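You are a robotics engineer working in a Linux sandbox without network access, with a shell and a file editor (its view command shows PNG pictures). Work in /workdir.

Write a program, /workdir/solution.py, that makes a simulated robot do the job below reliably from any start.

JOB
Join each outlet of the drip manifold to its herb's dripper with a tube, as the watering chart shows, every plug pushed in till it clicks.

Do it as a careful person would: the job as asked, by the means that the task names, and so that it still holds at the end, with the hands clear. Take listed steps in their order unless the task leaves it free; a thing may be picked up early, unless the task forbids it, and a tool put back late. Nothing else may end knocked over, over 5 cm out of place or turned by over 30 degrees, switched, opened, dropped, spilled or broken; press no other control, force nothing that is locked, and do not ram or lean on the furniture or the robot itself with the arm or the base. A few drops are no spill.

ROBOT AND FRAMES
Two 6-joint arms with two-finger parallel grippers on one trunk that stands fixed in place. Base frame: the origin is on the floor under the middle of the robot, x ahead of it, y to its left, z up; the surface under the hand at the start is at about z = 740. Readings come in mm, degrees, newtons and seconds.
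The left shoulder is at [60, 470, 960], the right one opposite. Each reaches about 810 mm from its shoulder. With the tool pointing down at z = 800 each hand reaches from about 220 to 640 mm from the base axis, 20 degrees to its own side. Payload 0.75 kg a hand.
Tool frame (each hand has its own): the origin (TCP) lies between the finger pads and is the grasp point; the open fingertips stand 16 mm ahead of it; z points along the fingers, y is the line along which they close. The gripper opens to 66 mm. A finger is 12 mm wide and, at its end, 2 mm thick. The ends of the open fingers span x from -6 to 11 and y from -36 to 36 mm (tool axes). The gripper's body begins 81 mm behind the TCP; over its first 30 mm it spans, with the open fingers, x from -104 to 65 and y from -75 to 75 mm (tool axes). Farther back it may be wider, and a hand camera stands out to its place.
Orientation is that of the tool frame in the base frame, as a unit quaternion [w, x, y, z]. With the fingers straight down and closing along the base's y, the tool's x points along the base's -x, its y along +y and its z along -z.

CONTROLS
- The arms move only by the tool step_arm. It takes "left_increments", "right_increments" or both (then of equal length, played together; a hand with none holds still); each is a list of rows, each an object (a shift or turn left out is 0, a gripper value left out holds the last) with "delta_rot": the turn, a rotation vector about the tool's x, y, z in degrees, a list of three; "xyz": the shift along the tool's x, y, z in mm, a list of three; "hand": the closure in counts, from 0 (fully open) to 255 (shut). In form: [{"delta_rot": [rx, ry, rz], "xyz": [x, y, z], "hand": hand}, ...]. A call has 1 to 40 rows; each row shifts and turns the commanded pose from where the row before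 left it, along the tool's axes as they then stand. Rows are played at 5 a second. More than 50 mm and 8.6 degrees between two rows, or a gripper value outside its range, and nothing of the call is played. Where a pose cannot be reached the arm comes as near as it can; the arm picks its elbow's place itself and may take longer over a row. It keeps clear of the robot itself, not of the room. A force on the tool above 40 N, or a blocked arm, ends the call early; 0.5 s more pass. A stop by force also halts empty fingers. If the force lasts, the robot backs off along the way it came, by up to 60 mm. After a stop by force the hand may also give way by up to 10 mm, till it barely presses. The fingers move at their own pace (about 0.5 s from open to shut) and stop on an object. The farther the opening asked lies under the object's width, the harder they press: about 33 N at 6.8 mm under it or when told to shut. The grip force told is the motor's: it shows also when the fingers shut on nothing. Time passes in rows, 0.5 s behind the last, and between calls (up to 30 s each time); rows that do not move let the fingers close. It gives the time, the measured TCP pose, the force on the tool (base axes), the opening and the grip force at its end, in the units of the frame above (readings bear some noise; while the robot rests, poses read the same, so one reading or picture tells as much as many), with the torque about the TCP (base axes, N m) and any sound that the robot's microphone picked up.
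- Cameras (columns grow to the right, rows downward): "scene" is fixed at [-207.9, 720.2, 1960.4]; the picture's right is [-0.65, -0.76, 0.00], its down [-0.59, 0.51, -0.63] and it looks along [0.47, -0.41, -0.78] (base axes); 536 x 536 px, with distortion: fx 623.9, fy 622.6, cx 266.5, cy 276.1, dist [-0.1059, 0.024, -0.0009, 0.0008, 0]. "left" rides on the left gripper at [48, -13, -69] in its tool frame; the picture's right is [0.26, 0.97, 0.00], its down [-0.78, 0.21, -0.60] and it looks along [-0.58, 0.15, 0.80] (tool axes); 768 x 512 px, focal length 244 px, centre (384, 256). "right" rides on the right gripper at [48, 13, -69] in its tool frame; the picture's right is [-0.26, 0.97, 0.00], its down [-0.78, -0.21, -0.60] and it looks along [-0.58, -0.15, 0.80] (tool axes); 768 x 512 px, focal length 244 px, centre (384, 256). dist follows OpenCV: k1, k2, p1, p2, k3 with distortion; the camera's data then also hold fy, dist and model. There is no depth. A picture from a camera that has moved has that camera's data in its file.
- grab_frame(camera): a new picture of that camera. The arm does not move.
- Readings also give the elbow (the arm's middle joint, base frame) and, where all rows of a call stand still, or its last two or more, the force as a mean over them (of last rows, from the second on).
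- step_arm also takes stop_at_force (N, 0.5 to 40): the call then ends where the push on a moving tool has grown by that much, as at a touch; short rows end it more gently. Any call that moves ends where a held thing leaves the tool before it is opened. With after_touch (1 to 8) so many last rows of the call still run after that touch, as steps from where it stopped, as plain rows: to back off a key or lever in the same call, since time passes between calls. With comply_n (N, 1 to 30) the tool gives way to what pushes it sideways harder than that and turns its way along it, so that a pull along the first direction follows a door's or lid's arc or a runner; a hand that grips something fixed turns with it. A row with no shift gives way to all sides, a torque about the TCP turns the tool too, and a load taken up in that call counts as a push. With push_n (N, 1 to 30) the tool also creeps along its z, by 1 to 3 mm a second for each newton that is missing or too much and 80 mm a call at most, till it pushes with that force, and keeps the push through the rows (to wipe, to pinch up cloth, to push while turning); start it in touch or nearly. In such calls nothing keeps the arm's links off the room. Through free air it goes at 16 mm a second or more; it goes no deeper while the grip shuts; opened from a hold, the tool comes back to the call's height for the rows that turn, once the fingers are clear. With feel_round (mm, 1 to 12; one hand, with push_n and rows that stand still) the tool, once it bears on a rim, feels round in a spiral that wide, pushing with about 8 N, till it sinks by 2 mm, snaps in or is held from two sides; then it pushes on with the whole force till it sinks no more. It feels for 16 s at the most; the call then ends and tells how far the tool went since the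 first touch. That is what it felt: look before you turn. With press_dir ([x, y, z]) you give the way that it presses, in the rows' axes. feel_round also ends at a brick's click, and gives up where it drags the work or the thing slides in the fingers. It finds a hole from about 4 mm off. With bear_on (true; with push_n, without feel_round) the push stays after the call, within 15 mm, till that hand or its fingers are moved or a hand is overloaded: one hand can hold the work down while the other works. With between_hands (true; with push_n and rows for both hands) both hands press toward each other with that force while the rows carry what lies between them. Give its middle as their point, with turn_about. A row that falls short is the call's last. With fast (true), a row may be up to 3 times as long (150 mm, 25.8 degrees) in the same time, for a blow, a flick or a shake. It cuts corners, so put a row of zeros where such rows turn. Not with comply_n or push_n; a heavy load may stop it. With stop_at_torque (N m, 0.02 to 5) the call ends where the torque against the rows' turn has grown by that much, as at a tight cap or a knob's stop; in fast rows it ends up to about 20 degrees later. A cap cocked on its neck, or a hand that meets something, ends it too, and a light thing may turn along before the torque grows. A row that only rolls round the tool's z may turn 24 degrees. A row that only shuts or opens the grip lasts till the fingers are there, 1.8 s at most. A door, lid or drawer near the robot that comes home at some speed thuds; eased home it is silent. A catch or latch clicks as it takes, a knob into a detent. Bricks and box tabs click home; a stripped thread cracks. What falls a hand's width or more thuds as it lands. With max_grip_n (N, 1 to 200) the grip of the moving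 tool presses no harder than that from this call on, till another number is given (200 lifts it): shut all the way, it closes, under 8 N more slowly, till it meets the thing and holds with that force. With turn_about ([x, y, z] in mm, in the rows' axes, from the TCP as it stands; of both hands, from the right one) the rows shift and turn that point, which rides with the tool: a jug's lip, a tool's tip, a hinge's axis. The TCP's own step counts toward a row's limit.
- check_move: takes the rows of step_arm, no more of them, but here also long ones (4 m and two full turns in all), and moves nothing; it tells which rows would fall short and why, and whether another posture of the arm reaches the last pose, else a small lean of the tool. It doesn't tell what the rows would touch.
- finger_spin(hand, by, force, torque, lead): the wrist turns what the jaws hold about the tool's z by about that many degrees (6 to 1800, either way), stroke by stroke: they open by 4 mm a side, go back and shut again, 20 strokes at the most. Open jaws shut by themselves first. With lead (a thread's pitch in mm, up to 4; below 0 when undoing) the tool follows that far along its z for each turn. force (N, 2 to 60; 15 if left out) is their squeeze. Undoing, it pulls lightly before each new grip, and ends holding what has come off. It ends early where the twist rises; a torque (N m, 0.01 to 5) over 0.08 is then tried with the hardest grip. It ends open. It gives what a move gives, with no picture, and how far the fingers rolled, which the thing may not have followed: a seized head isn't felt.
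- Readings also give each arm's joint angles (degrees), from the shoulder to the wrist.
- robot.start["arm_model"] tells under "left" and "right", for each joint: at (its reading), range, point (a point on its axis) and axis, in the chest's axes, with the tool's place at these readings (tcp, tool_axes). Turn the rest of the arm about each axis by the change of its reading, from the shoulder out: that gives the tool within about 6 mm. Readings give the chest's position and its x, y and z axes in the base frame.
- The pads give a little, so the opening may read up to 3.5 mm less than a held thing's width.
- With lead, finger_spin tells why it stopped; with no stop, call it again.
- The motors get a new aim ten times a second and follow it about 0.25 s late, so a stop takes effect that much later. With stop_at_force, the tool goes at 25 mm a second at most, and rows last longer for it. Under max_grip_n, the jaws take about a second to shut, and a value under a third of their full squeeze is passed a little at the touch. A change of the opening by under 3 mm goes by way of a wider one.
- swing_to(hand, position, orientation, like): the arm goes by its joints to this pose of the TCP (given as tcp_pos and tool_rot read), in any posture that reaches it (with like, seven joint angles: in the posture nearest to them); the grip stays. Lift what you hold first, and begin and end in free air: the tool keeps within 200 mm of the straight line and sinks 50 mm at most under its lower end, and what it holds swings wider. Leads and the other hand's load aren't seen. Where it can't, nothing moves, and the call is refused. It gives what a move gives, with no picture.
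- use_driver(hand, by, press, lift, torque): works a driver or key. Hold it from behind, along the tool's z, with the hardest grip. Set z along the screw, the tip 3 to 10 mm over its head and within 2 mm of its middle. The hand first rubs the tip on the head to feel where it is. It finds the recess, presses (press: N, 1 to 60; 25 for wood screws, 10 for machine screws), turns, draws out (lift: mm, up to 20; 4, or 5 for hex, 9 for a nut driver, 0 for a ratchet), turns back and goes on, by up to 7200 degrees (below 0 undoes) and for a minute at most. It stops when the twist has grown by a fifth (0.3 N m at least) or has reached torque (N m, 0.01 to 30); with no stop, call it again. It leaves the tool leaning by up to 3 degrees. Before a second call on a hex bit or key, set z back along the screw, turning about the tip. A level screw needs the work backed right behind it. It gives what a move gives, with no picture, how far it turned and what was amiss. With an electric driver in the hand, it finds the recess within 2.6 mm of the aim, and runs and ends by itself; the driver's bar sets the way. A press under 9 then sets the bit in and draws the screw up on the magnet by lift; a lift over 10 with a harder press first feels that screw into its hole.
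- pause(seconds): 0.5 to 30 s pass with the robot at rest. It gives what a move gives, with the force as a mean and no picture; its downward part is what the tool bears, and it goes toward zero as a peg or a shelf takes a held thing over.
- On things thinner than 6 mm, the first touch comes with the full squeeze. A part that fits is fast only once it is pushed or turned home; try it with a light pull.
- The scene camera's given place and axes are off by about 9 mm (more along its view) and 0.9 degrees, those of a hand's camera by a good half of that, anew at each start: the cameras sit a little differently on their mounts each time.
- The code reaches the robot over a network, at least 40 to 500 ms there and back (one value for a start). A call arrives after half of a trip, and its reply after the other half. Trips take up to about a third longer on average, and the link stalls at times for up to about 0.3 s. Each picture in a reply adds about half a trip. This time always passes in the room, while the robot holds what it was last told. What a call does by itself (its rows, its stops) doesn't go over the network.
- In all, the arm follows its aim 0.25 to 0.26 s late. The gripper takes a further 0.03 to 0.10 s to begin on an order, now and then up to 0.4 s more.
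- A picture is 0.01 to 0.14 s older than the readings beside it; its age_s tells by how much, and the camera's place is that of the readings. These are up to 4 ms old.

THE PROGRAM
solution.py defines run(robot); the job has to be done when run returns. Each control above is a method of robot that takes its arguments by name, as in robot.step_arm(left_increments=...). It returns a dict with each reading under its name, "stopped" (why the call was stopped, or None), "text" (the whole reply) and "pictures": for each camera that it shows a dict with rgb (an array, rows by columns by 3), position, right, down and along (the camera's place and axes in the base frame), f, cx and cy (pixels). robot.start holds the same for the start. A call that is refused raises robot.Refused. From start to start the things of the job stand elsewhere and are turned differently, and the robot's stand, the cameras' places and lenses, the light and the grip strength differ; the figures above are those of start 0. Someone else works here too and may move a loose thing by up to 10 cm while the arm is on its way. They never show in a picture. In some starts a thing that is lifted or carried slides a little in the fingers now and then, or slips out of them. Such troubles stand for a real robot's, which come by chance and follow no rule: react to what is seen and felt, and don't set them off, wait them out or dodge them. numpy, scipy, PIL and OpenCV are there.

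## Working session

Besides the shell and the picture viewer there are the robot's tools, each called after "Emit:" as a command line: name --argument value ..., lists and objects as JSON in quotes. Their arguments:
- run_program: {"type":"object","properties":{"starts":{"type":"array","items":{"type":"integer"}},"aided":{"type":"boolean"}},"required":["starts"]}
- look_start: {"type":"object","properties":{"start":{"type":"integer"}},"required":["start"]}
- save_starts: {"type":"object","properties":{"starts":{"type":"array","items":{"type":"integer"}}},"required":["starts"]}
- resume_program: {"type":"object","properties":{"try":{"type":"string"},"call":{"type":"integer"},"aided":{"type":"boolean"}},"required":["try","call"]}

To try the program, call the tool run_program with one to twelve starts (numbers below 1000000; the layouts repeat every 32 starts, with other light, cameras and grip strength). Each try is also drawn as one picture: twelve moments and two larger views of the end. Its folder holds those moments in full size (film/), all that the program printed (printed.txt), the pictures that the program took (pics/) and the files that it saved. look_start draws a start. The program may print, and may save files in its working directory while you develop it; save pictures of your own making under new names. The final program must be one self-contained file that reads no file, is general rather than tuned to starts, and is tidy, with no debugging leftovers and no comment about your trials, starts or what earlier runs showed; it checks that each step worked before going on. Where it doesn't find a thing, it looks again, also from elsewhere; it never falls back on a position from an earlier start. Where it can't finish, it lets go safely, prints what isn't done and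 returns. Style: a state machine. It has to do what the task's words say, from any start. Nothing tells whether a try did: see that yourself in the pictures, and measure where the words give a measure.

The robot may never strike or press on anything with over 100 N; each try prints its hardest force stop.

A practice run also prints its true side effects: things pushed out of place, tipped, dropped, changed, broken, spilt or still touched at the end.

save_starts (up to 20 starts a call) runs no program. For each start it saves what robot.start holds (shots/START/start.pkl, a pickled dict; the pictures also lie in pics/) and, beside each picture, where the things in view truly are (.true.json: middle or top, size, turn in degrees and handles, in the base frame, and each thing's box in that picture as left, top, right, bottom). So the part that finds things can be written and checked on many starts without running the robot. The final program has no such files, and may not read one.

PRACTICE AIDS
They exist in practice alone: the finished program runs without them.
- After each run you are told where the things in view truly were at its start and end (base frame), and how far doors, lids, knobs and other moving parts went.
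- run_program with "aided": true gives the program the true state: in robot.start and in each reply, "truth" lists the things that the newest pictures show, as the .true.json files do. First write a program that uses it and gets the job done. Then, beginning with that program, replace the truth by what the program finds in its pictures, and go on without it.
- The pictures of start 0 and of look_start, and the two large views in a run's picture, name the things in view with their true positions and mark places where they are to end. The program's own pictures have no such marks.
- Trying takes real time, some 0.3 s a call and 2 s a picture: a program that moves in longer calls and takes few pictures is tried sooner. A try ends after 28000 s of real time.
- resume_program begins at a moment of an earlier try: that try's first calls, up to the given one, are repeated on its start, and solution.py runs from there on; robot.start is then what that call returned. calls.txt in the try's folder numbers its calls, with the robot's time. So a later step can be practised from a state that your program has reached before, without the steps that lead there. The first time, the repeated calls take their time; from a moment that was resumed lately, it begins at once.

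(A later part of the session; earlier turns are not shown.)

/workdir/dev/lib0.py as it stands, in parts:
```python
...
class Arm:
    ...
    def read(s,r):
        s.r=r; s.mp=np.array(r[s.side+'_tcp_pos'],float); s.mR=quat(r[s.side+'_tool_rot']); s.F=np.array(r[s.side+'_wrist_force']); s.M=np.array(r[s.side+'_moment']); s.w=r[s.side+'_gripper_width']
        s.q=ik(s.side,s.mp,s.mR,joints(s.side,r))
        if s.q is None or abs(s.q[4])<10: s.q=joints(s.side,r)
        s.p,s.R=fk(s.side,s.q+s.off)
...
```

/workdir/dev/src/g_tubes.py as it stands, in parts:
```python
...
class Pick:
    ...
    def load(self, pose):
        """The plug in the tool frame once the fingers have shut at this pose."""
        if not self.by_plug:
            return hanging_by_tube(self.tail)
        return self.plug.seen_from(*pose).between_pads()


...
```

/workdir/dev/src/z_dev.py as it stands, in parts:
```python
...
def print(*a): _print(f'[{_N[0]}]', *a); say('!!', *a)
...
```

```bash
cd /workdir/runs; grep -h "^cwd" 035_start0/out.txt; for s in 0 1 4 13 15 17 20 23 24 25 26 27; do echo "-- $s"; grep -h "^EXP" 035_start$s/out.txt | cut -c5-; done
```

```text
cwd /workdir/runs/035_start0
-- 0
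r d off [-2.8  3.9  0. ] t1 [-2.3  4.6  0.7] t2 [-2.1  4.5  0.5] click False true [540.0, 43.0, 839.0] 1 -100.0 dpitch -1 az 62
r d off [-1.2  0.6  0. ] t1 [-0.9 -0.6 -1.4] t2 [-1.  -0.8 -2.1] click False true [545.0, 41.0, 836.0] 1 -100.0 dpitch -1 az 62
r d off [-0.5 -1.9  0. ] t1 [-0.4 -1.2 -1.4] t2 [ 0.2 -1.5 -3.4] click False true [546.0, 42.0, 835.0] 2 -101.0 dpitch 0 az 62
r d off [-3.5  0.2  0. ] t1 [-3.   0.3  0.2] t2 [-1.8 -0.  -0.6] click False true [544.0, 41.0, 838.0] 1 -101.0 dpitch 1 az 62
r d off [4.5 0.3 0. ] t1 [5.9 0.1 0.6] t2 [6.2 0.1 0.5] click False true [548.0, 48.0, 839.0] 3 -102.0 dpitch -2 az 62
r d off [2.7 2.  0. ] t1 [2.6 2.3 0.7] t2 [3.2 2.  0.4] click False true [545.0, 47.0, 839.0] 0 -104.0 dpitch 0 az 62
r d off [-2.5  3.3  0. ] t1 [-1.5  4.   0.8] t2 [-1.4  3.8  0.5] click False true [541.0, 43.0, 839.0] 0 -104.0 dpitch -1 az 62
r d off [ 0.6 -2.7  0. ] t1 [ 0.6 -1.9 -0.9] t2 [ 1.7 -2.  -1. ] click False true [548.0, 44.0, 838.0] 4 -105.0 dpitch 6 az 62
r d off [-2.6 -0.6  0. ] t1 [-2.3 -1.4 -0.1] t2 [-1.5 -1.2 -0.9] click False true [545.0, 41.0, 838.0] 2 -105.0 dpitch 2 az 62
r d off [1.7 0.7 0. ] t1 [2.4 1.3 0.4] t2 [2.5 1.1 0.2] click False true [545.0, 45.0, 839.0] 2 -106.0 dpitch 1 az 62
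-- 1
r d off [ 3.4 -3.4  0. ] t1 [ 4.1 -3.   0.8] t2 [ 4.9 -2.8  0.6] click False true [541.0, 60.0, 839.0] 2 -75.0 dpitch -1 az 63
r d off [-2.3 -3.9  0. ] t1 [-2.3 -3.1  0.5] t2 [-1.7 -3.4  0.3] click False true [539.0, 55.0, 839.0] 2 -75.0 dpitch 0 az 63
r d off [ 3.9 -0.9  0. ] t1 [ 4.9 -1.   0.2] t2 [ 5.3 -1.1  0.1] click False true [540.0, 62.0, 839.0] 2 -75.0 dpitch 1 az 63
r d off [-1.3  0.6  0. ] t1 [-1.8  1.  -0.6] t2 [-0.8  1.1 -2.1] click False true [535.0, 57.0, 836.0] 2 -74.0 dpitch 0 az 63
r d off [-4.7  0.1  0. ] t1 [-4.5  0.9  0.4] t2 [-4.   0.8  0.2] click False true [534.0, 54.0, 839.0] 1 -75.0 dpitch -1 az 63
r d off [-2.3  1.1  0. ] t1 [-2.3  1.2 -0.2] t2 [-2.2  1.  -0.6] click False true [534.0, 56.0, 838.0] 2 -14.0 dpitch -2 az 63
r d off [-0.3 -1.3  0. ] t1 [ 0.4  0.1 -1.9] t2 [ 0.3  0.3 -3.5] click False true [536.0, 58.0, 835.0] 3 -14.0 dpitch -2 az 63
r d off [-2. -2.  0.] t1 [-1.7 -2.1  0.1] t2 [-1.1 -2.1 -0.2] click False true [538.0, 55.0, 839.0] 3 -15.0 dpitch 1 az 63
r d off [-4.6 -1.4  0. ] t1 [-4.2 -2.5  0.4] t2 [-3.8 -2.7  0.3] click False true [537.0, 53.0, 839.0] 3 -15.0 dpitch -1 az 63
r d off [-3.6 -1.9  0. ] t1 [-3.7 -3.1  0.5] t2 [-3.2 -3.2  0.4] click False true [538.0, 53.0, 839.0] 3 -15.0 dpitch 0 az 63
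-- 4
r d off [ 0.6 -1.7  0. ] t1 [ 0.7 -2.3 -2.2] t2 [ 0.7 -2.3 -2.3] click False true [529.0, 80.0, 838.0] 4 175.0 dpitch -2 az 62
r d off [ 3.8 -0.6  0. ] t1 [ 3.9 -0.5 -1.4] t2 [ 4.4 -0.6 -1.5] click False true [530.0, 84.0, 839.0] 4 174.0 dpitch 0 az 62
r d off [ 1.5 -2.7  0. ] t1 [ 1.6 -2.3 -1.3] t2 [ 1.7 -2.2 -1.6] click False true [530.0, 81.0, 839.0] 3 175.0 dpitch 1 az 62
r d off [1.  2.1 0. ] t1 [ 1.7  2.2 -1.3] t2 [ 1.8  2.2 -1.4] click False true [526.0, 83.0, 839.0] 4 174.0 dpitch 1 az 62
r d off [-1.1 -1.3  0. ] t1 [-1.5 -1.6 -2.5] t2 [-1.1 -1.6 -3.6] click False true [528.0, 79.0, 837.0] 3 173.0 dpitch 0 az 62
l o off [-2.6  1.4  0. ] t1 [-3.3  1.5 -1.3] t2 [-2.9  1.3 -1.5] click False true [426.0, 13.0, 809.0] 1 -95.0 dpitch -1 az 0
l o off [ 2.8 -3.3  0. ] t1 [ 3.2 -3.6 -1.5] t2 [ 3.2 -3.6 -1.7] click False true [432.0, 9.0, 809.0] 1 -95.0 dpitch -1 az 0
l o off [-1.   1.3  0. ] t1 [-0.4  1.7 -1.4] t2 [ 0.7  1.2 -1.7] click False true [430.0, 13.0, 809.0] 1 -95.0 dpitch -1 az 0
l o off [-4.1 -1.8  0. ] t1 [-4.9 -1.8 -1.3] t2 [-4.6 -1.8 -1.5] click False true [424.0, 10.0, 809.0] 1 -95.0 dpitch 0 az 0
l o off [4.  0.5 0. ] t1 [ 3.   0.8 -2. ] t2 [ 3.2  1.  -3. ] click False true [432.0, 13.0, 807.0] 1 -96.0 dpitch 0 az 0
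-- 13
r d off [ 2.6 -2.1  0. ] t1 [ 2.2 -1.2 -1.6] t2 [ 2.6 -1.2 -1.8] click False true [535.0, 29.0, 839.0] 1 39.0 dpitch 1 az 62
r d off [1.  1.4 0. ] t1 [ 1.7  1.9 -1.8] t2 [ 1.9  1.7 -1.8] click False true [532.0, 30.0, 839.0] 1 39.0 dpitch 0 az 62
r d off [-2.2 -2.6  0. ] t1 [-2.2 -3.3 -1.4] t2 [-2.1 -3.2 -1.6] click False true [535.0, 24.0, 839.0] 1 39.0 dpitch 0 az 62
r d off [-3.1 -2.4  0. ] t1 [-2.1 -2.5 -2. ] t2 [-0.9 -1.6 -2.5] click False true [534.0, 26.0, 838.0] 1 39.0 dpitch 0 az 62
r d off [-2.7 -0.1  0. ] t1 [-2.2  0.1 -3. ] t2 [-1.8 -0.3 -5. ] click False true [532.0, 26.0, 836.0] 1 38.0 dpitch 1 az 62
l o off [ 3.7 -2.9  0. ] t1 [ 3.1 -3.6 -0. ] t2 [ 3.4 -3.8 -0.1] click False true [456.0, -31.0, 809.0] 7 -92.0 dpitch 8 az 3
l o off [1.1 1.3 0. ] t1 [ 0.5  0.9 -0.2] t2 [ 0.6  0.7 -0.5] click False true [449.0, -28.0, 807.0] 15 -92.0 dpitch 0 az 3
l o off [ 3.8 -1.6  0. ] t1 [ 5.  -1.3  1. ] t2 [ 5.1 -1.5  0.9] click False true [454.0, -30.0, 808.0] 15 -92.0 dpitch 0 az 3
l o off [-3.8  1.1  0. ] t1 [-3.6 -0.4  0.6] t2 [-2.7  0.3 -1.6] click False true [446.0, -28.0, 806.0] 18 -92.0 dpitch 0 az 3
l o off [-0.5  4.9  0. ] t1 [-0.   4.9  1. ] t2 [0.2 4.7 0.8] click False true [449.0, -24.0, 808.0] 17 -92.0 dpitch 1 az 3
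-- 15
r d off [ 1.1 -1.   0. ] t1 [ 0.8 -1.3 -1.2] t2 [ 0.7 -1.3 -1.7] click False true [517.0, 66.0, 838.0] 2 73.0 dpitch 1 az 64
r d off [1.6 2.5 0. ] t1 [ 1.8  1.8 -0.6] t2 [ 1.9  1.6 -0.9] click False true [515.0, 68.0, 839.0] 2 73.0 dpitch 0 az 64
r d off [-0.  -1.1  0. ] t1 [-0.7  0.  -1.3] t2 [-0.6 -0.  -3.4] click False true [516.0, 66.0, 837.0] 3 73.0 dpitch -1 az 64
r d off [-4.   1.3  0. ] t1 [-4.3  1.7 -1. ] t2 [-3.5  1.7 -1.2] click False true [513.0, 63.0, 839.0] 4 73.0 dpitch 1 az 64
r d off [-0.9 -1.3  0. ] t1 [-0.1 -0.8 -1.9] t2 [-0.1 -0.5 -3. ] click False true [516.0, 65.0, 837.0] 2 73.0 dpitch 1 az 64
l o off [-2.7 -1.7  0. ] t1 [-2.  -1.6  1. ] t2 [-1.9 -1.8  0.8] click False true [396.0, 1.0, 809.0] 3 -99.0 dpitch 0 az -7
l o off [-1.3 -0.6  0. ] t1 [-1.4 -1.9  0.7] t2 [-1.2 -2.1  0.5] click False true [396.0, 1.0, 809.0] 3 -100.0 dpitch 0 az -7
l o off [ 3.2 -0.6  0. ] t1 [ 3.2  0.3 -1.9] t2 [ 3.2  0.2 -2.8] click False true [401.0, 2.0, 806.0] 4 -99.0 dpitch 0 az -7
l o off [2.7 0.2 0. ] t1 [ 3.2  0.2 -1.3] t2 [ 3.1  0.1 -3.1] click False true [401.0, 2.0, 805.0] 4 -100.0 dpitch 0 az -7
l o off [2.  1.5 0. ] t1 [ 3.   0.2 -1.7] t2 [ 3.1  0.2 -2.9] click False true [401.0, 3.0, 805.0] 4 -100.0 dpitch 1 az -7
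-- 17
r d off [0.4 1.  0. ] t1 [-0.1  1.4 -1.2] t2 [-0.1  1.2 -2.3] click False true [604.0, 31.0, 835.0] 3 -71.0 dpitch 6 az 60
r d off [-1.7 -1.2  0. ] t1 [-1.4  1.1 -0.8] t2 [-1.4  1.1 -2.1] click False true [604.0, 29.0, 836.0] 2 -71.0 dpitch 0 az 60
r d off [-0.3 -1.7  0. ] t1 [ 0.5 -2.8  0.9] t2 [ 0.8 -3.   0.8] click False true [608.0, 29.0, 839.0] 1 -70.0 dpitch 9 az 60
r d off [-4.7 -1.1  0. ] t1 [-3.7  0.5  0.4] t2 [-3.8  0.6 -0.2] click False true [602.0, 27.0, 837.0] 10 -69.0 dpitch -2 az 60
r d off [-0.2 -1.9  0. ] t1 [ 0.4 -1.4  1.8] t2 [ 0.4 -1.4  1.7] click False true [605.0, 29.0, 839.0] 10 -69.0 dpitch -7 az 60
r d off [-2.9  2.5  0. ] t1 [-3.1  1.2  0.1] t2 [-2.9  1.  -0.1] click False true [603.0, 29.0, 837.0] 4 -69.0 dpitch 7 az 60
r d off [-1.5 -4.   0. ] t1 [-0.7 -4.1  2.6] t2 [-0.7 -4.2  2.5] click False true [607.0, 26.0, 839.0] 11 -68.0 dpitch -7 az 60
r d off [ 3.9 -0.1  0. ] t1 [ 4.8 -0.5  1.8] t2 [ 4.8 -0.5  1.6] click False true [608.0, 35.0, 839.0] 4 -68.0 dpitch 2 az 60
r d off [1.  4.6 0. ] t1 [2.5 4.5 1.6] t2 [2.8 4.3 1.6] click False true [603.0, 35.0, 839.0] 4 -68.0 dpitch 2 az 60
r d off [-3.7 -1.8  0. ] t1 [-4.3 -3.4  1.3] t2 [-4.  -3.6  1.2] click False true [606.0, 26.0, 839.0] 4 -68.0 dpitch 1 az 60
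-- 20
r d off [-3.2  0.8  0. ] t1 [-2.4  1.5 -1.3] t2 [-2.   1.5 -2.4] click False true [547.0, 44.0, 836.0] 1 -97.0 dpitch 0 az 60
r d off [-2.3  1.3  0. ] t1 [-1.7  0.7 -0.4] t2 [-1.2  0.9 -1.8] click False true [547.0, 44.0, 836.0] 1 -98.0 dpitch 0 az 60
r d off [ 3.2 -1.2  0. ] t1 [ 4.2 -0.6  0.6] t2 [ 4.7 -0.6  0.7] click False true [552.0, 48.0, 839.0] 2 -98.0 dpitch -1 az 60
r d off [ 0.9 -0.7  0. ] t1 [ 0.6 -2.1  0.6] t2 [ 1.  -2.2  0.4] click False true [551.0, 44.0, 839.0] 3 -99.0 dpitch -1 az 60
r d off [-4.3  1.4  0. ] t1 [-4.   1.   0.7] t2 [-3.7  1.   0.4] click False true [546.0, 42.0, 839.0] 2 -98.0 dpitch -1 az 60
r d off [3.2 3.7 0. ] t1 [4.  3.7 1.1] t2 [4.5 3.6 1. ] click False true [548.0, 50.0, 839.0] 2 -100.0 dpitch 0 az 60
r d off [-1.  -0.3  0. ] t1 [-1.4  1.4  0.4] t2 [-1.4  1.1 -1.5] click False true [547.0, 44.0, 837.0] 1 -100.0 dpitch 0 az 60
r d off [ 2.2 -0.8  0. ] t1 [ 2.6 -0.3  0.7] t2 [ 3.1 -0.2  0.6] click False true [551.0, 47.0, 839.0] 1 -100.0 dpitch 0 az 60
r d off [-2.5  1.   0. ] t1 [-1.4  1.5 -0.4] t2 [-1.6  1.4 -1.6] click False true [547.0, 44.0, 836.0] 1 -100.0 dpitch 0 az 60
r d off [ 3.6 -1.4  0. ] t1 [ 4.7 -1.9  0.9] t2 [ 5.  -2.   0.8] click False true [553.0, 48.0, 839.0] 3 -100.0 dpitch 0 az 60
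-- 23
r d off [0.1 4.8 0. ] t1 [0.4 5.  0.3] t2 [0.4 5.2 0. ] click False true [571.0, 53.0, 839.0] 8 54.0 dpitch -1 az 66
r d off [-1.4 -0.6  0. ] t1 [-0.7 -1.9  0.2] t2 [-0.7 -1.9 -0.1] click False true [577.0, 49.0, 839.0] 9 54.0 dpitch 0 az 66
r d off [ 4.  -0.3  0. ] t1 [ 4.6 -0.2  0.2] t2 [ 4.9 -0.3  0.1] click False true [578.0, 54.0, 839.0] 9 54.0 dpitch 0 az 66
r d off [ 0.9 -2.8  0. ] t1 [ 0.8 -3.2  0.3] t2 [ 1.3 -3.7  0.2] click False true [580.0, 50.0, 839.0] 9 54.0 dpitch 0 az 66
r d off [-1.3  0.7  0. ] t1 [-1.3 -0.5 -0.4] t2 [-1.3  0.5 -1.4] click False true [575.0, 49.0, 837.0] 8 54.0 dpitch 0 az 66
l o off [-2. -0.  0.] t1 [-0.9  0.2 -2.6] t2 [-0.7  0.4 -4. ] click False true [468.0, -5.0, 806.0] 4 -88.0 dpitch 0 az 11
l o off [-1.5  0.   0. ] t1 [-1.1 -0.  -2.2] t2 [-1.  0. -4.] click False true [468.0, -5.0, 806.0] 4 -88.0 dpitch 0 az 11
l o off [3.2 2.  0. ] t1 [ 3.4  1.8 -1.4] t2 [ 3.3  1.9 -1.6] click False true [472.0, -3.0, 809.0] 5 -88.0 dpitch 7 az 11
no rest
l o off [-1.  -0.7  0. ] t1 [-1.2  0.6 -2.2] t2 [-1.   0.6 -2.7] click False true [465.0, -7.0, 806.0] 13 -87.0 dpitch 1 az 11
-- 24
r d off [ 0.5 -0.9  0. ] t1 [ 0.6 -1.  -0.8] t2 [ 0.4 -1.  -2.8] click False true [514.0, 20.0, 836.0] 6 -82.0 dpitch -2 az 56
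r d off [-1.   0.7  0. ] t1 [-1.3  0.1 -1.2] t2 [-1.2  0.2 -2.4] click False true [512.0, 19.0, 836.0] 9 -81.0 dpitch -2 az 56
r d off [-2.   1.6  0. ] t1 [-2.2  2.3 -0. ] t2 [-1.8  1.3 -2.1] click False true [511.0, 19.0, 837.0] 11 -81.0 dpitch -3 az 56
r d off [1.3 3.2 0. ] t1 [2.1 4.  0.1] t2 [ 3.2  3.7 -0.1] click False true [512.0, 25.0, 839.0] 7 -82.0 dpitch -1 az 56
r d off [ 2.  -1.7  0. ] t1 [ 2.8 -1.5 -0.1] t2 [ 3.1 -1.5 -0.2] click False true [516.0, 22.0, 839.0] 6 -81.0 dpitch -2 az 56
l o off [3.9 0.9 0. ] t1 [ 3.7 -0.  -2.4] t2 [ 3.8 -0.3 -4.4] click False true [401.0, -7.0, 806.0] 3 -92.0 dpitch 0 az -3
l o off [-2.2 -2.9  0. ] t1 [-2.1 -2.6 -1.1] t2 [-2.1 -2.6 -1.3] click False true [395.0, -9.0, 809.0] 3 -92.0 dpitch 0 az -3
l o off [-1.7  1.   0. ] t1 [-0.7  0.5 -1.2] t2 [-0.3  0.5 -1.3] click False true [397.0, -6.0, 809.0] 2 -92.0 dpitch 0 az -3
l o off [-0.7  1.7  0. ] t1 [-1.   1.7 -1.2] t2 [-0.7  1.7 -1.3] click False true [397.0, -5.0, 809.0] 3 -92.0 dpitch 1 az -3
l o off [-2.7 -0.8  0. ] t1 [-2.9 -0.5 -1.2] t2 [-2.8 -0.5 -1.2] click False true [395.0, -7.0, 809.0] 3 -92.0 dpitch 1 az -3
-- 25
r d off [-2.3 -2.6  0. ] t1 [-3.1 -2.  -2.4] t2 [-2.1 -1.7 -3.3] click False true [543.0, 34.0, 837.0] 2 31.0 dpitch -1 az 61
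r d off [0.  1.6 0. ] t1 [ 0.4  2.4 -1.5] t2 [ 0.8  2.3 -1.6] click False true [541.0, 38.0, 839.0] 2 31.0 dpitch -1 az 61
r d off [-1.4  0.   0. ] t1 [-2.4  0.9 -1.7] t2 [-2.1  0.7 -1.9] click False true [541.0, 35.0, 838.0] 1 31.0 dpitch 0 az 61
r d off [-1.1 -1.7  0. ] t1 [-1.  -1.7 -1.4] t2 [-0.8 -1.9 -4. ] click False true [543.0, 34.0, 837.0] 1 31.0 dpitch -1 az 61
r d off [0.2 3.2 0. ] t1 [ 0.   3.4 -1.3] t2 [ 0.8  3.3 -1.8] click False true [540.0, 38.0, 839.0] 1 31.0 dpitch -2 az 61
l o off [-2.2 -1.8  0. ] t1 [-0.9 -2.2  0.3] t2 [-0.8 -2.4  0. ] click False true [437.0, -10.0, 809.0] 1 -89.0 dpitch 0 az 6
l o off [1.9 1.1 0. ] t1 [ 2.9  1.  -0. ] t2 [ 2.8  1.  -1.9] click False true [441.0, -7.0, 807.0] 1 -90.0 dpitch -1 az 6
l o off [ 0.8 -4.8  0. ] t1 [ 1.6 -5.5  0.5] t2 [ 1.6 -5.7  0.4] click False true [440.0, -13.0, 809.0] 1 -90.0 dpitch -1 az 6
l o off [-3.9 -1.9  0. ] t1 [-3.4 -3.1  0.5] t2 [-3.3 -3.3  0.3] click False true [435.0, -11.0, 809.0] 1 -89.0 dpitch 0 az 6
l o off [-4.6  0.6  0. ] t1 [-4.9  1.   0.5] t2 [-4.8  0.9  0.4] click False true [433.0, -7.0, 809.0] 1 -89.0 dpitch 1 az 6
-- 26
r d off [-1.3 -1.1  0. ] t1 [-0.2 -2.   0. ] t2 [-0.1 -2.  -0.1] click False true [518.0, 20.0, 839.0] 3 -75.0 dpitch 1 az 62
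r d off [-0.9 -1.2  0. ] t1 [-0.7 -1.  -0.1] t2 [ 0.1 -0.9 -0.1] click False true [518.0, 20.0, 839.0] 3 -75.0 dpitch 0 az 62
r d off [3.7 0.3 0. ] t1 [ 3.7  0.3 -2.4] t2 [ 4.3  0.4 -3.8] click False true [518.0, 24.0, 835.0] 8 -75.0 dpitch 1 az 62
r d off [-3.8  1.8  0. ] t1 [-3.7  0.6 -0.3] t2 [-2.3  0.4 -0.1] click False true [515.0, 18.0, 839.0] 7 -76.0 dpitch 3 az 62
r d off [0.5 1.  0. ] t1 [ 1.8  2.2 -0.4] t2 [ 2.4  1.7 -1.2] click False true [516.0, 23.0, 838.0] 7 -76.0 dpitch 1 az 62
r d off [-2.3 -0.4  0. ] t1 [-2.1 -0.8 -0.5] t2 [-1.1  0.8 -1.4] click False true [516.0, 20.0, 837.0] 5 -13.0 dpitch 1 az 62
r d off [-0.9  3.3  0. ] t1 [-0.8  3.6 -0.3] t2 [-1.   1.4 -2.2] click False true [516.0, 21.0, 836.0] 5 -13.0 dpitch 0 az 62
r d off [-1.1  0.8  0. ] t1 [-1.5  0.9 -0.2] t2 [-1.6  1.  -2.1] click False true [515.0, 20.0, 837.0] 7 -13.0 dpitch 1 az 62
r d off [-3.  -0.6  0. ] t1 [-2.1  1.  -0.6] t2 [-1.9  1.  -2.3] click False true [515.0, 19.0, 836.0] 8 -12.0 dpitch 0 az 62
r d off [ 2.  -3.6  0. ] t1 [ 1.8 -2.8  0.1] t2 [ 2.7 -2.6  0. ] click False true [521.0, 22.0, 839.0] 6 -12.0 dpitch 0 az 62
-- 27
r d off [-2.9 -3.3  0. ] t1 [-2.4 -4.   0. ] t2 [-2.3 -3.7 -0. ] click False true [585.0, 59.0, 839.0] 1 -52.0 dpitch 0 az 61
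r d off [2.9 0.8 0. ] t1 [ 3.6  1.5 -0.1] t2 [ 3.6  1.5 -0.2] click False true [583.0, 67.0, 839.0] 2 -51.0 dpitch -1 az 61
r d off [-0.7 -2.4  0. ] t1 [-0.4 -3.   0. ] t2 [-0.5 -2.3 -1.3] click False true [584.0, 62.0, 838.0] 3 -52.0 dpitch 0 az 61
r d off [1.  0.6 0. ] t1 [ 0.4  0.5 -0.9] t2 [ 0.1 -0.4 -2.5] click False true [584.0, 63.0, 837.0] 1 -52.0 dpitch 0 az 61
r d off [-1.1  0.6  0. ] t1 [-0.3 -0.4  0.3] t2 [-0.7 -0.4 -1.6] click False true [583.0, 62.0, 837.0] 2 -52.0 dpitch -2 az 61
l o off [1.2 0.2 0. ] t1 [-0.1  0.3 -2.9] t2 [ 0.   0.3 -5.2] click False true [463.0, 192.0, 805.0] 1 -89.0 dpitch 0 az 3
l o off [ 1.  -0.6  0. ] t1 [ 0.4  0.1 -3.5] t2 [ 0.3  0.2 -4.7] click False true [463.0, 192.0, 805.0] 1 -89.0 dpitch 0 az 3
l o off [-0.3  1.4  0. ] t1 [ 0.1  0.3 -3. ] t2 [ 0.1  0.3 -4.9] click False true [463.0, 192.0, 805.0] 0 -90.0 dpitch 0 az 3
l o off [-3.6  3.5  0. ] t1 [-3.8  3.4 -1.3] t2 [-3.6  3.3 -1.5] click False true [458.0, 195.0, 809.0] 1 -90.0 dpitch 2 az 3
l o off [1.  0.1 0. ] t1 [ 1.   0.1 -2.8] t2 [ 1.   0.1 -4.6] click False true [463.0, 192.0, 806.0] 2 -90.0 dpitch 0 az 3
```

```bash
cd /workdir/runs; cat > ../dev/t21.py <<'E'
import sys,re,glob
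for f in sorted(glob.glob(f'/workdir/runs/{sys.argv[1]}_start*/out.txt')):
    L=open(f).read().split('\n'); name=f.split('/')[-2][9:]
    blocks=[];cur=None
    for l in L:
        if l.startswith('== '): 
            cur=[] if l.startswith('== INSERT') else None
            if cur is not None: blocks.append(cur)
        elif cur is not None:
            if l.startswith('EXP'): cur.clear()
            if 'BEAR' in l: cur.append(l)
    for b in blocks:
        out=[]
        for l in b:
            m=re.match(r'\s+BEAR (\w) (\w) (-?\d+) (\S+) (\S+) before \[(.*?)\] after \[(.*?)\] F \[(.*?)\] \[(.*?)\] (-?\d+)',l)
            a=[float(x) for x in m[7].split()]
            d=int(m[3])
            if d>=13: out.append(f"{d}{'w'*(m[4]!='0.0')}:{a[0]:.1f},{a[1]:.1f},{a[2]:.1f}{'*'*(m[5]=='snap')}")
            elif d>0: out.append('t' if len(sys.argv)<3 else f't{a[0]:.1f},{a[1]:.1f},{a[2]:.1f}')
            who=m[1]+m[2]+m[10]
        if any(o[0]!='t' for o in out) or len(sys.argv)>2 and out: print(name,who,' '.join(out))
E
python ../dev/t21.py 035
```

```text
0 rd63 t 13:-0.3,-0.5,0.5 t t t 13:-0.5,-1.7,-0.7
0 rd70 t 14w:0.2,-0.9,-3.9 20w:1.1,-1.0,-4.6 26w:1.1,-1.1,-8.3*
0 lo61 t 13:0.5,0.4,-1.1 t t t t
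0 lo73 t t 17w:-0.0,0.4,-4.4 23w:-0.0,0.3,-5.8 29w:0.0,0.5,-6.7 29w:0.3,0.5,-10.0*
0 rd69 t t 17w:-0.3,-0.5,-4.6 23w:0.3,-0.6,-5.7 29w:0.1,-0.7,-9.6*
0 lo74 t t t 16w:3.0,0.8,-5.1 22w:3.0,0.8,-9.2*
0 rd71 t t 16w:0.6,-1.1,-4.5 22w:0.5,-0.9,-8.6*
0 lo77 t 16w:-0.8,-0.4,-4.1 22w:-0.8,-0.6,-4.9 28w:-0.6,-0.5,-5.4 28w:-0.4,-0.4,-6.0 36w:0.4,-0.5,-6.7
1 rd66 t t t t 13:0.3,1.7,-0.9 t
1 rd73 t t 15:1.5,-1.3,-0.7 t t 13:0.6,0.3,-0.5
1 rd73 t 15:-0.0,0.3,-2.1 23w:0.1,0.0,-4.4 29w:0.4,0.2,-5.0 35w:0.1,0.2,-7.2 35w:0.3,0.3,-9.0*
1 lo66 t t t 17w:2.8,1.5,-5.4 23w:2.7,1.5,-7.5 29w:2.8,1.5,-11.3*
1 rd57 t t t t t 14:0.4,-2.4,0.1
1 rd59 t t t t t t 19w:0.5,0.1,-4.4 25w:0.3,0.2,-8.8*
1 lo65 t t t 17w:2.9,1.4,-5.1 23w:2.8,1.9,-9.6*
13 rd70 t 20w:0.1,0.2,-4.0 26w:0.3,-0.0,-5.8 32w:0.9,-0.1,-6.7 32w:1.4,-0.1,-7.1 40w:1.2,0.0,-10.6*
13 lo70 t t t t t 13:0.7,-0.3,-0.9
15 rd60 t 16w:0.4,-0.4,-5.0 22w:1.0,-0.6,-5.4 28w:1.2,-0.7,-6.2 28w:1.5,-0.8,-10.0*
15 lo70 t t t t 17w:-2.4,-0.1,-3.8 23w:-2.1,-0.2,-5.0 29w:-2.1,-0.1,-8.6*
15 rd71 t t t t 16w:-2.7,0.6,-4.4 22w:-2.6,0.4,-5.1 28w:-1.9,0.4,-6.7 28w:-1.1,0.3,-10.1*
15 lo69 t 16w:0.3,0.2,-5.1 22w:0.4,0.3,-8.7*
17 rd77 t 13:0.5,-0.9,1.4 t t t t
17 rd71 t 13:1.2,0.6,-0.0 15:2.0,0.5,1.2 13:-1.0,-0.4,0.6 t t
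17 rd73 t t 18:2.4,-0.4,1.1 t t t
17 rd66 t t t t 14:-0.8,0.8,-1.4
20 rd57 t 13:0.7,0.9,-0.5 14:1.2,0.3,-1.7 t t t
20 rd55 t t t t 13:-0.3,1.5,0.0 t
20 rd71 t t t 15:-1.6,-0.5,0.3 t t
20 rd71 t 14:-0.1,0.6,-1.2 t 13:-2.0,0.0,-0.3 t t
20 rd72 t t t t t 15:0.4,-0.6,-1.1
20 rd63 t t 18w:0.0,0.9,-3.2 24w:0.7,0.8,-4.6 30w:0.7,1.1,-7.3*
20 lo72 t 16w:0.5,0.6,-4.1 22w:0.8,0.7,-5.4 28w:0.8,0.5,-6.6 28w:0.7,0.7,-8.8 36w:1.0,1.1,-10.3*
20 rd64 t t t t t 13:0.1,-0.4,-0.8
23 rd72 t t 15:2.2,0.7,0.2 t 13:-0.6,1.1,-0.9 t 20w:0.0,-0.7,-4.0 26w:0.1,-1.1,-4.9 32w:0.9,-0.9,-5.7 32w:0.3,-0.4,-9.5*
23 lo79 t 19w:-0.1,0.6,-3.6 25w:0.0,0.5,-4.4 31w:0.1,0.3,-4.8 31w:0.2,0.2,-5.4 39w:0.4,0.5,-5.9
24 rd64 t t 17w:0.6,0.8,-3.9 23w:1.4,0.9,-4.7 29w:1.6,0.4,-8.6*
24 lo65 t t t 17w:2.5,-0.1,-4.9 23w:2.7,0.1,-6.4 29w:2.7,0.2,-10.3*
24 rd54 t t t 15w:1.0,-0.3,-4.4 21w:1.5,-0.4,-7.6 27w:1.7,-0.1,-9.3*
24 lo69 t 16w:0.2,0.5,-5.4 22w:0.4,0.4,-7.6 28w:0.7,0.4,-10.0*
24 rd66 t t t t t t 16w:0.1,-0.7,-4.5 22w:-0.2,-0.5,-8.0*
24 lo69 t 17w:-0.2,0.4,-5.2 23w:-0.0,0.5,-6.3 29w:0.2,0.8,-9.7*
25 rd75 t 17w:-0.5,-1.9,-5.0 23w:-0.2,-1.9,-6.4 29w:-0.6,-1.7,-9.8*
25 lo66 t 15w:0.3,0.3,-4.2 21w:0.3,0.2,-7.1 27w:0.4,0.4,-8.5*
26 rd73 t 16w:0.1,0.7,-3.9 22w:0.2,0.7,-8.0*
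26 lo68 t t 16w:2.0,1.0,-4.2 22w:2.2,1.1,-6.4 28w:2.0,1.1,-8.9 28w:2.4,1.8,-10.8*
26 rd73 t t t t t t 18w:-0.0,-0.0,-3.9 24w:0.2,-0.1,-4.8 30w:1.0,0.0,-8.7*
26 lo73 t 16w:-0.8,0.7,-5.9 22w:-0.5,0.9,-7.1 28w:-0.4,0.8,-11.0*
26 rd58 t t t t t 18w:0.9,1.0,-4.1 24w:1.1,0.8,-8.4*
26 lo72 t t 15w:-0.2,0.7,-5.0 21w:-0.1,0.5,-6.5 27w:-0.0,0.7,-9.2*
27 rd65 t t 14:1.6,-0.1,-2.3 22w:1.8,-0.4,-4.1 28w:2.2,-0.5,-4.5 34w:2.1,-0.5,-6.4 34w:2.4,-0.7,-9.3*
27 lo69 t 16w:0.2,-0.2,-5.2 22w:-0.1,0.1,-10.3*
27 rd62 t t t 15w:1.3,-0.8,-4.6 21w:2.1,-1.0,-5.5 27w:1.8,-0.8,-9.1*
27 lo59 t t 16w:0.0,-0.3,-5.0 22w:0.0,-0.2,-5.9 28w:-0.0,-0.3,-9.6*
4 rd70 t 16w:-0.9,-1.6,-4.8 22w:-0.8,-1.4,-6.1 28w:-0.4,-1.5,-6.5 28w:-0.0,-1.1,-11.0*
4 lo65 t t t 15w:2.0,0.8,-5.1 21w:2.2,0.7,-6.2 27w:2.1,1.0,-10.1*
4 rd62 t 15w:-0.3,-0.6,-3.8 21w:-0.2,-0.5,-6.4 27w:-0.4,-0.3,-9.0 27w:0.1,-0.6,-10.6*
4 lo38 t 16w:0.0,0.3,-4.9 22w:0.3,0.5,-9.3*
4 rd64 t 14w:-0.2,-0.4,-4.4 20w:0.3,-0.4,-6.4 26w:0.5,-0.6,-7.8 26w:0.5,-0.7,-11.1*
4 rd64 t 14w:0.2,-0.5,-3.5 20w:0.7,-1.0,-7.2 26w:0.7,-0.9,-11.3*
4 lo74 t 17w:1.0,0.8,-4.8 23w:0.9,0.9,-7.5 29w:1.0,1.0,-9.9*
```

```bash
cd /workdir/runs; cat ../dev/t10.py ../dev/m4.py ../dev/takes.py; awk '/== FETCH call 2[01]/,/^280 /' 035_start4/out.txt | grep -v "^[0-9]* t=" | cut -c1-220 | head -70
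```

```text
import re,sys
for a in sys.argv[1:]:
    run,pic=a.split(':'); T=open(f'/workdir/runs/{run.replace("_","_start")}/out.txt').read()
    for p in re.split(r'^== ',T,flags=re.M)[1:]:
        if f'PIC {pic} ' in p:
            print('#',a)
            for l in p.split('\n'):
                l=re.sub(' +',' ',l); l=re.sub(r' exp .*','',l); l=re.sub(r' F=\[.*?\]','',l); l=re.sub(r'\.\d\b','',l).replace('plugs_in_air','see')
                if 't=' in l and '[' not in l: continue
                print(l[:130].replace('[ ','['),end=' |' if 'PIC' in l or 't=' in l else '\n')
import cv2,sys,numpy as np,glob
# m4.py ncols scale run:ordinal ...
n=int(sys.argv[1]); sc=float(sys.argv[2]); ims=[]
for a in sys.argv[3:]:
    if ':' in a: run,a=a.split(':')
    d=glob.glob(f'/workdir/runs/{run.replace("_","_start")}')[0]
    fs=[f for f in sorted(glob.glob(f'{d}/pics/*.png'),key=lambda f:int(f.split('/')[-1].split('_')[0])) if '/000_' not in f]
    im=cv2.imread(fs[int(a)])[::-1,::-1]
    im=cv2.resize(im,None,fx=sc,fy=sc,interpolation=cv2.INTER_AREA if sc<1 else cv2.INTER_CUBIC)
    cv2.putText(im,f'{run}:{a}',(5,20),0,0.6,(0,255,255),2); ims.append(im)
while len(ims)%n: ims.append(ims[0]*0)
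cv2.imwrite('/workdir/dev/m.png',np.vstack([np.hstack(ims[i:i+n]) for i in range(0,len(ims),n)]))
import re,glob,sys,numpy as np
for f in sorted(glob.glob(f'/workdir/runs/{sys.argv[1]}_start*/out.txt'),key=lambda f:int(f.split('start')[1].split('/')[0])):
    T=open(f).read(); parts=re.split(r'^== ',T,flags=re.M)[1:]; out=[]
    for i,p in enumerate(parts):
        if not p.startswith('TAKE'): continue
        call=int(p.split()[2]); n=(int(parts[i+1].split()[2]) if i+1<len(parts) else call)-call
        prev=parts[i-2].split()[0][:3]; pic=re.search(r'PIC (\d+) (\w)',p)
        m=re.findall(r'merged \[(.*?)\] \[(.*?)\]',p) or re.findall(r'plugs_in_air \[(.*?)\] \[(.*?)\]',p)
        err=re.search(r'!! TAKE: (.*)',p); w=re.search(r' w=([\d.]+)',parts[i-1])
        if m: a=np.fromstring(m[0][1],sep=' '); pos=np.fromstring(m[0][0],sep=' ').round().astype(int); d=f'{pos} {a[:2].astype(int)} lean {np.degrees(np.arccos(-a[2]/np.linalg.norm(a))):.0f}'
        else: d=''
        hand=re.findall(r'plug_in_hand \[(.*?)\] pitch (-?\d+) q=([\d.]+)',p)
        if len(sys.argv)>2 and not err: continue
        print(f.split('start')[1].split('/')[0],prev,'g'+('P' if w and float(w[1])>8 else 'T'),pic and pic[2]+pic[1],f'n={n}',re.sub(' +',' ',d),'->',err[1][:28] if err else (f'ok {hand[-1][1]}' if hand else 'tube'))
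== FETCH call 208 outlet 2 real 487
211 PIC 45 left
    plugs_on_table [395.4 457.9 747. ] [-99  14   0] q=0.97; [405.4 496.6 747. ] [-99  16   0] q=0.94; [452.  337.7 747. ] [-86 -51   0] q=0.81; [431.8 355.7 747. ] [-81 -59   0] q=0.92
    best_pick [395.4 457.9 747. ] [-99  14   0] q=0.97 -> [399.4 457.3 747. ] tail 4.0 open 30.0 cost 0.1 z [-42.   6. -91.]
213 PIC 46 left
    plugs_on_table [405.6 499.  747.3] [-99  13   0] q=0.78; [395.8 460.4 747.4] [-99  12   1] q=1.00
    best_pick [395.8 460.4 747.4] [-99  12   1] q=1.00 -> [399.8 459.9 747.4] tail 4.0 open 30.0 cost 0.2 z [-42.   5. -91.]
215 PIC 47 left
    plugs_on_table [394.5 460.1 746.7] [-99  13   0] q=0.89; [404.4 498.7 747. ] [-99  14   0] q=0.75
    best_pick [394.5 460.1 746.7] [-99  13   0] q=0.89 -> [398.4 459.6 746.7] tail 4.0 open 30.0 cost 0.5 z [-42.   5. -91.]
    settle [-1.1  0.5  0.1]
223 PIC 48 left (475, 437, 910, 9) (325, 466, 1152, 56)
    plug_in_hand [ 6.6  0.1 15.4] pitch 63 q=0.78 exp [ 7.2  0.  15.3] pitch 66 q=1.00
== PRESENT call 223 outlet 2 real 514
== TAKE call 224 outlet 2 real 520
227 PIC 49 right (394, -23, 939, 10) (337, 68, 1172, 38)
    plugs_in_air [411.9 -20.3 932.6] [-59  -1 -80] q=0.83; [396.6 -23.8 935.1] [-22  14 -97] q=0.69 exp [342.1   1.2 945. ] [   0    0 -100] q=1.00
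228 PIC 50 right (394, -19, 939, 11) (337, 68, 1172, 38)
    plugs_in_air [407.1 -17.8 932.5] [-65   3 -76] q=0.89; [406.9 -17.9 932.1] [-51   7 -85] q=0.89; [410.  -17.3 931.9] [-56   6 -83] q=0.75 exp [411.9 -20.3 932.6] [-59  -1 -80] q=0.83
230 PIC 51 right (394, -12, 938, 12) (337, 68, 1172, 38)
    plugs_in_air [399.8 -10.5 933.5] [-26  11 -96] q=0.89; [389.6 -13.4 936.4] [-86 -11 -49] q=0.86 exp [411.9 -20.3 932.6] [-59  -1 -80] q=0.83
232 PIC 52 right (394, -11, 938, 12) (337, 68, 1172, 38)
    plugs_in_air [410.9  -6.2 931.7] [-54   1 -84] q=0.86; [411.7  -6.1 931.5] [-53   3 -85] q=0.86; [407.2  -7.2 932.5] [-52   2 -86] q=0.83 exp [411.9 -20.3 932.6] [-59  -1 -80] q=0.83
234 PIC 53 right (394, -11, 938, 12) (337, 68, 1172, 38)
    plugs_in_air [381.9 -14.  938.8] [-80 -21 -56] q=0.92; [393.5  -8.8 938.1] [-34   4 -94] q=0.75; [393.1  -9.  938.1] [-32   5 -94] q=0.75 exp [410.9  -6.2 931.7] [-37   1 -93] q=1.00
236 PIC 54 right (337, 67, 1173, 38)
    plugs_in_air  exp [381.9 -14.  938.8] [-80 -21 -56] q=0.92
238 PIC 55 right (337, 67, 1173, 38)
    plugs_in_air  exp [381.9 -14.  938.8] [-80 -21 -56] q=0.92
!! TAKE: the hanging plug is not seen
== RECOVER call 239 outlet 2 real 557
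== PRESENT call 242 outlet 2 real 566
== TAKE call 243 outlet 2 real 568
246 PIC 56 right (324, 81, 1174, 46)
    plugs_in_air [408.4 -18.7 824.6] [ 17   9 -98] q=0.61 exp [350.6  19.1 938.4] [   0    0 -100] q=1.00
248 PIC 57 right (324, 81, 1174, 46)
    plugs_in_air  exp [350.6  19.1 938.4] [   0    0 -100] q=1.00
250 PIC 58 right (324, 81, 1174, 46)
    plugs_in_air  exp [350.6  19.1 938.4] [   0    0 -100] q=1.00
252 PIC 59 right (324, 81, 1174, 46)
    plugs_in_air  exp [350.6  19.1 938.4] [   0    0 -100] q=1.00
!! TAKE: no hanging plug is found
== RECOVER call 252 outlet 2 real 591
== PRESENT call 255 outlet 2 real 605
== TAKE call 256 outlet 2 real 608
259 PIC 60 right (334, 69, 1180, 31)
    plugs_in_air  exp [325.  -1. 945.] [   0    0 -100] q=1.00
261 PIC 61 right (334, 69, 1180, 31)
    plugs_in_air  exp [325.  -1. 945.] [   0    0 -100] q=1.00
263 PIC 62 right (334, 69, 1180, 31)
    plugs_in_air  exp [325.  -1. 945.] [   0    0 -100] q=1.00
265 PIC 63 right (334, 69, 1180, 31)
    plugs_in_air  exp [325.  -1. 945.] [   0    0 -100] q=1.00
!! TAKE: no hanging plug is found
== RECOVER call 265 outlet 2 real 629
== PRESENT call 268 outlet 2 real 639
== TAKE call 269 outlet 2 real 644
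272 PIC 64 right (387, 72, 851, 14) (297, 117, 1154, 61)
    plugs_in_air [382.2  72.7 850.9] [-16   9 -98] q=0.67; [407.2   4.3 810.5] [-18 -16 -97] q=0.58 exp [342.1  63.5 918.8] [   0    0 -100] q=1.00
274 PIC 65 right (380, 69, 850, 13) (297, 117, 1154, 61)
    plugs_in_air [394.4  82.4 833.9] [-23   1 -97] q=0.47 exp [342.1  63.5 918.8] [   0    0 -100] q=1.00
276 PIC 66 right (379, 68, 849, 13) (297, 117, 1154, 61)
    plugs_in_air [371.2  66.9 850.6] [  4  26 -97] q=0.81; [371.9  67.7 849.9] [  3  25 -97] q=0.81 exp [342.1  63.5 918.8] [   0    0 -100] q=1.00
278 PIC 67 right (379, 68, 849, 13) (297, 117, 1154, 61)
    plugs_in_air [369.2  60.6 850.3] [ -1  18 -98] q=0.86; [366.3  57.6 851.3] [  0  18 -98] q=0.83 exp [342.1  63.5 918.8] [   0    0 -100] q=1.00
!! TAKE: no hanging plug is found
== RECOVER call 278 outlet 2 real 663
```

```bash
cd /workdir/dev; python m4.py 3 0.62 035_4:49 53 54 56 60 64
```

```text
(no output)
```

View /workdir/dev/m.png

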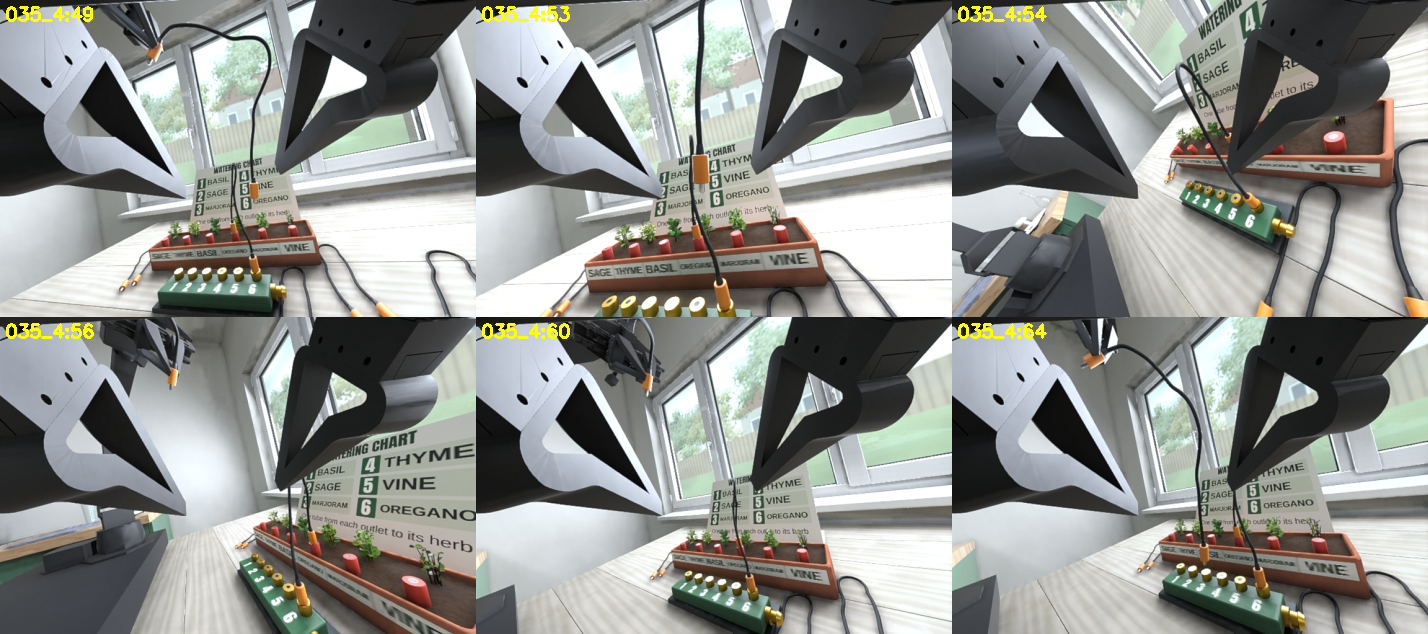

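```bash
cd /workdir/dev; python - <<'E'
import pickle
L,S=pickle.load(open('/workdir/runs/035_start4/log.pkl','rb'))
for i in range(53,68):
    print(i,[(t['name'][:4],t['centre'],t.get('corners') if t['name']=='drip tube' else t['tilt']) for t in L[i]['truth'] if t['centre'][2]>935 or (t['name']=='tube plug' and t['centre'][2]>835)])
E
python m4.py 3 0.62 035_4:57 58 59 61 62 63
```

```text
53 [('drip', [366.0, -31.0, 1105.0], [[340.0, 57.0, 1188.0], [356.0, -85.0, 1122.0], [367.0, -82.0, 1099.0], [340.0, 57.0, 1188.0]]), ('tube', [394.0, -11.0, 938.0], 12), ('tube', [337.0, 68.0, 1172.0], 38)]
54 [('drip', [418.0, -49.0, 1117.0], [[340.0, 56.0, 1188.0], [429.0, -89.0, 1122.0], [490.0, -86.0, 974.0], [340.0, 56.0, 1188.0]]), ('tube', [337.0, 67.0, 1173.0], 38)]
55 [('drip', [418.0, -48.0, 1117.0], [[340.0, 56.0, 1188.0], [433.0, -89.0, 1118.0], [488.0, -75.0, 973.0], [340.0, 56.0, 1188.0]]), ('tube', [337.0, 67.0, 1173.0], 38)]
56 [('drip', [308.0, -73.0, 1154.0], [[331.0, 69.0, 1188.0], [315.0, -166.0, 1102.0], [354.0, -195.0, 1079.0], [331.0, 69.0, 1188.0]]), ('tube', [324.0, 81.0, 1174.0], 46)]
57 [('drip', [280.0, -64.0, 1176.0], [[256.0, -147.0, 1147.0], [306.0, -185.0, 1112.0], [331.0, 69.0, 1188.0], [331.0, 69.0, 1188.0]]), ('tube', [324.0, 81.0, 1174.0], 46)]
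58 [('drip', [330.0, -81.0, 1181.0], [[331.0, 69.0, 1188.0], [391.0, -202.0, 1127.0], [395.0, -205.0, 1124.0], [331.0, 69.0, 1188.0]]), ('tube', [324.0, 81.0, 1174.0], 46)]
59 [('drip', [316.0, -86.0, 1123.0], [[331.0, 68.0, 1187.0], [313.0, -200.0, 1052.0], [340.0, -218.0, 1025.0], [331.0, 68.0, 1187.0]]), ('tube', [324.0, 81.0, 1174.0], 46)]
60 [('drip', [230.0, -34.0, 1137.0], [[139.0, -109.0, 1010.0], [139.0, -109.0, 1010.0], [334.0, 51.0, 1206.0], [334.0, 59.0, 1197.0]]), ('tube', [334.0, 69.0, 1180.0], 31)]
61 [('drip', [212.0, -18.0, 1154.0], [[102.0, -77.0, 1038.0], [102.0, -77.0, 1038.0], [332.0, 47.0, 1210.0], [334.0, 59.0, 1197.0]]), ('tube', [334.0, 69.0, 1180.0], 31)]
62 [('drip', [243.0, -58.0, 1166.0], [[177.0, -159.0, 1051.0], [177.0, -159.0, 1051.0], [334.0, 59.0, 1197.0], [334.0, 59.0, 1197.0]]), ('tube', [334.0, 69.0, 1180.0], 31)]
63 [('drip', [239.0, -40.0, 1131.0], [[149.0, -130.0, 1010.0], [149.0, -130.0, 1010.0], [334.0, 59.0, 1197.0], [334.0, 59.0, 1197.0]]), ('tube', [334.0, 69.0, 1180.0], 31)]
64 [('drip', [355.0, 49.0, 1035.0], [[309.0, 106.0, 1163.0], [353.0, 13.0, 1030.0], [385.0, 68.0, 870.0], [309.0, 106.0, 1163.0]]), ('tube', [387.0, 72.0, 851.0], 14), ('tube', [297.0, 117.0, 1154.0], 61)]
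65 [('drip', [353.0, 47.0, 1035.0], [[309.0, 106.0, 1163.0], [349.0, 12.0, 1037.0], [379.0, 65.0, 868.0], [309.0, 106.0, 1163.0]]), ('tube', [380.0, 69.0, 850.0], 13), ('tube', [297.0, 117.0, 1154.0], 61)]
66 [('drip', [352.0, 47.0, 1035.0], [[309.0, 106.0, 1164.0], [349.0, 11.0, 1037.0], [378.0, 64.0, 868.0], [309.0, 106.0, 1164.0]]), ('tube', [379.0, 68.0, 849.0], 13), ('tube', [297.0, 117.0, 1154.0], 61)]
67 [('drip', [352.0, 47.0, 1035.0], [[309.0, 106.0, 1164.0], [349.0, 11.0, 1037.0], [378.0, 64.0, 868.0], [309.0, 106.0, 1164.0]]), ('tube', [379.0, 68.0, 849.0], 13), ('tube', [297.0, 117.0, 1154.0], 61)]
```

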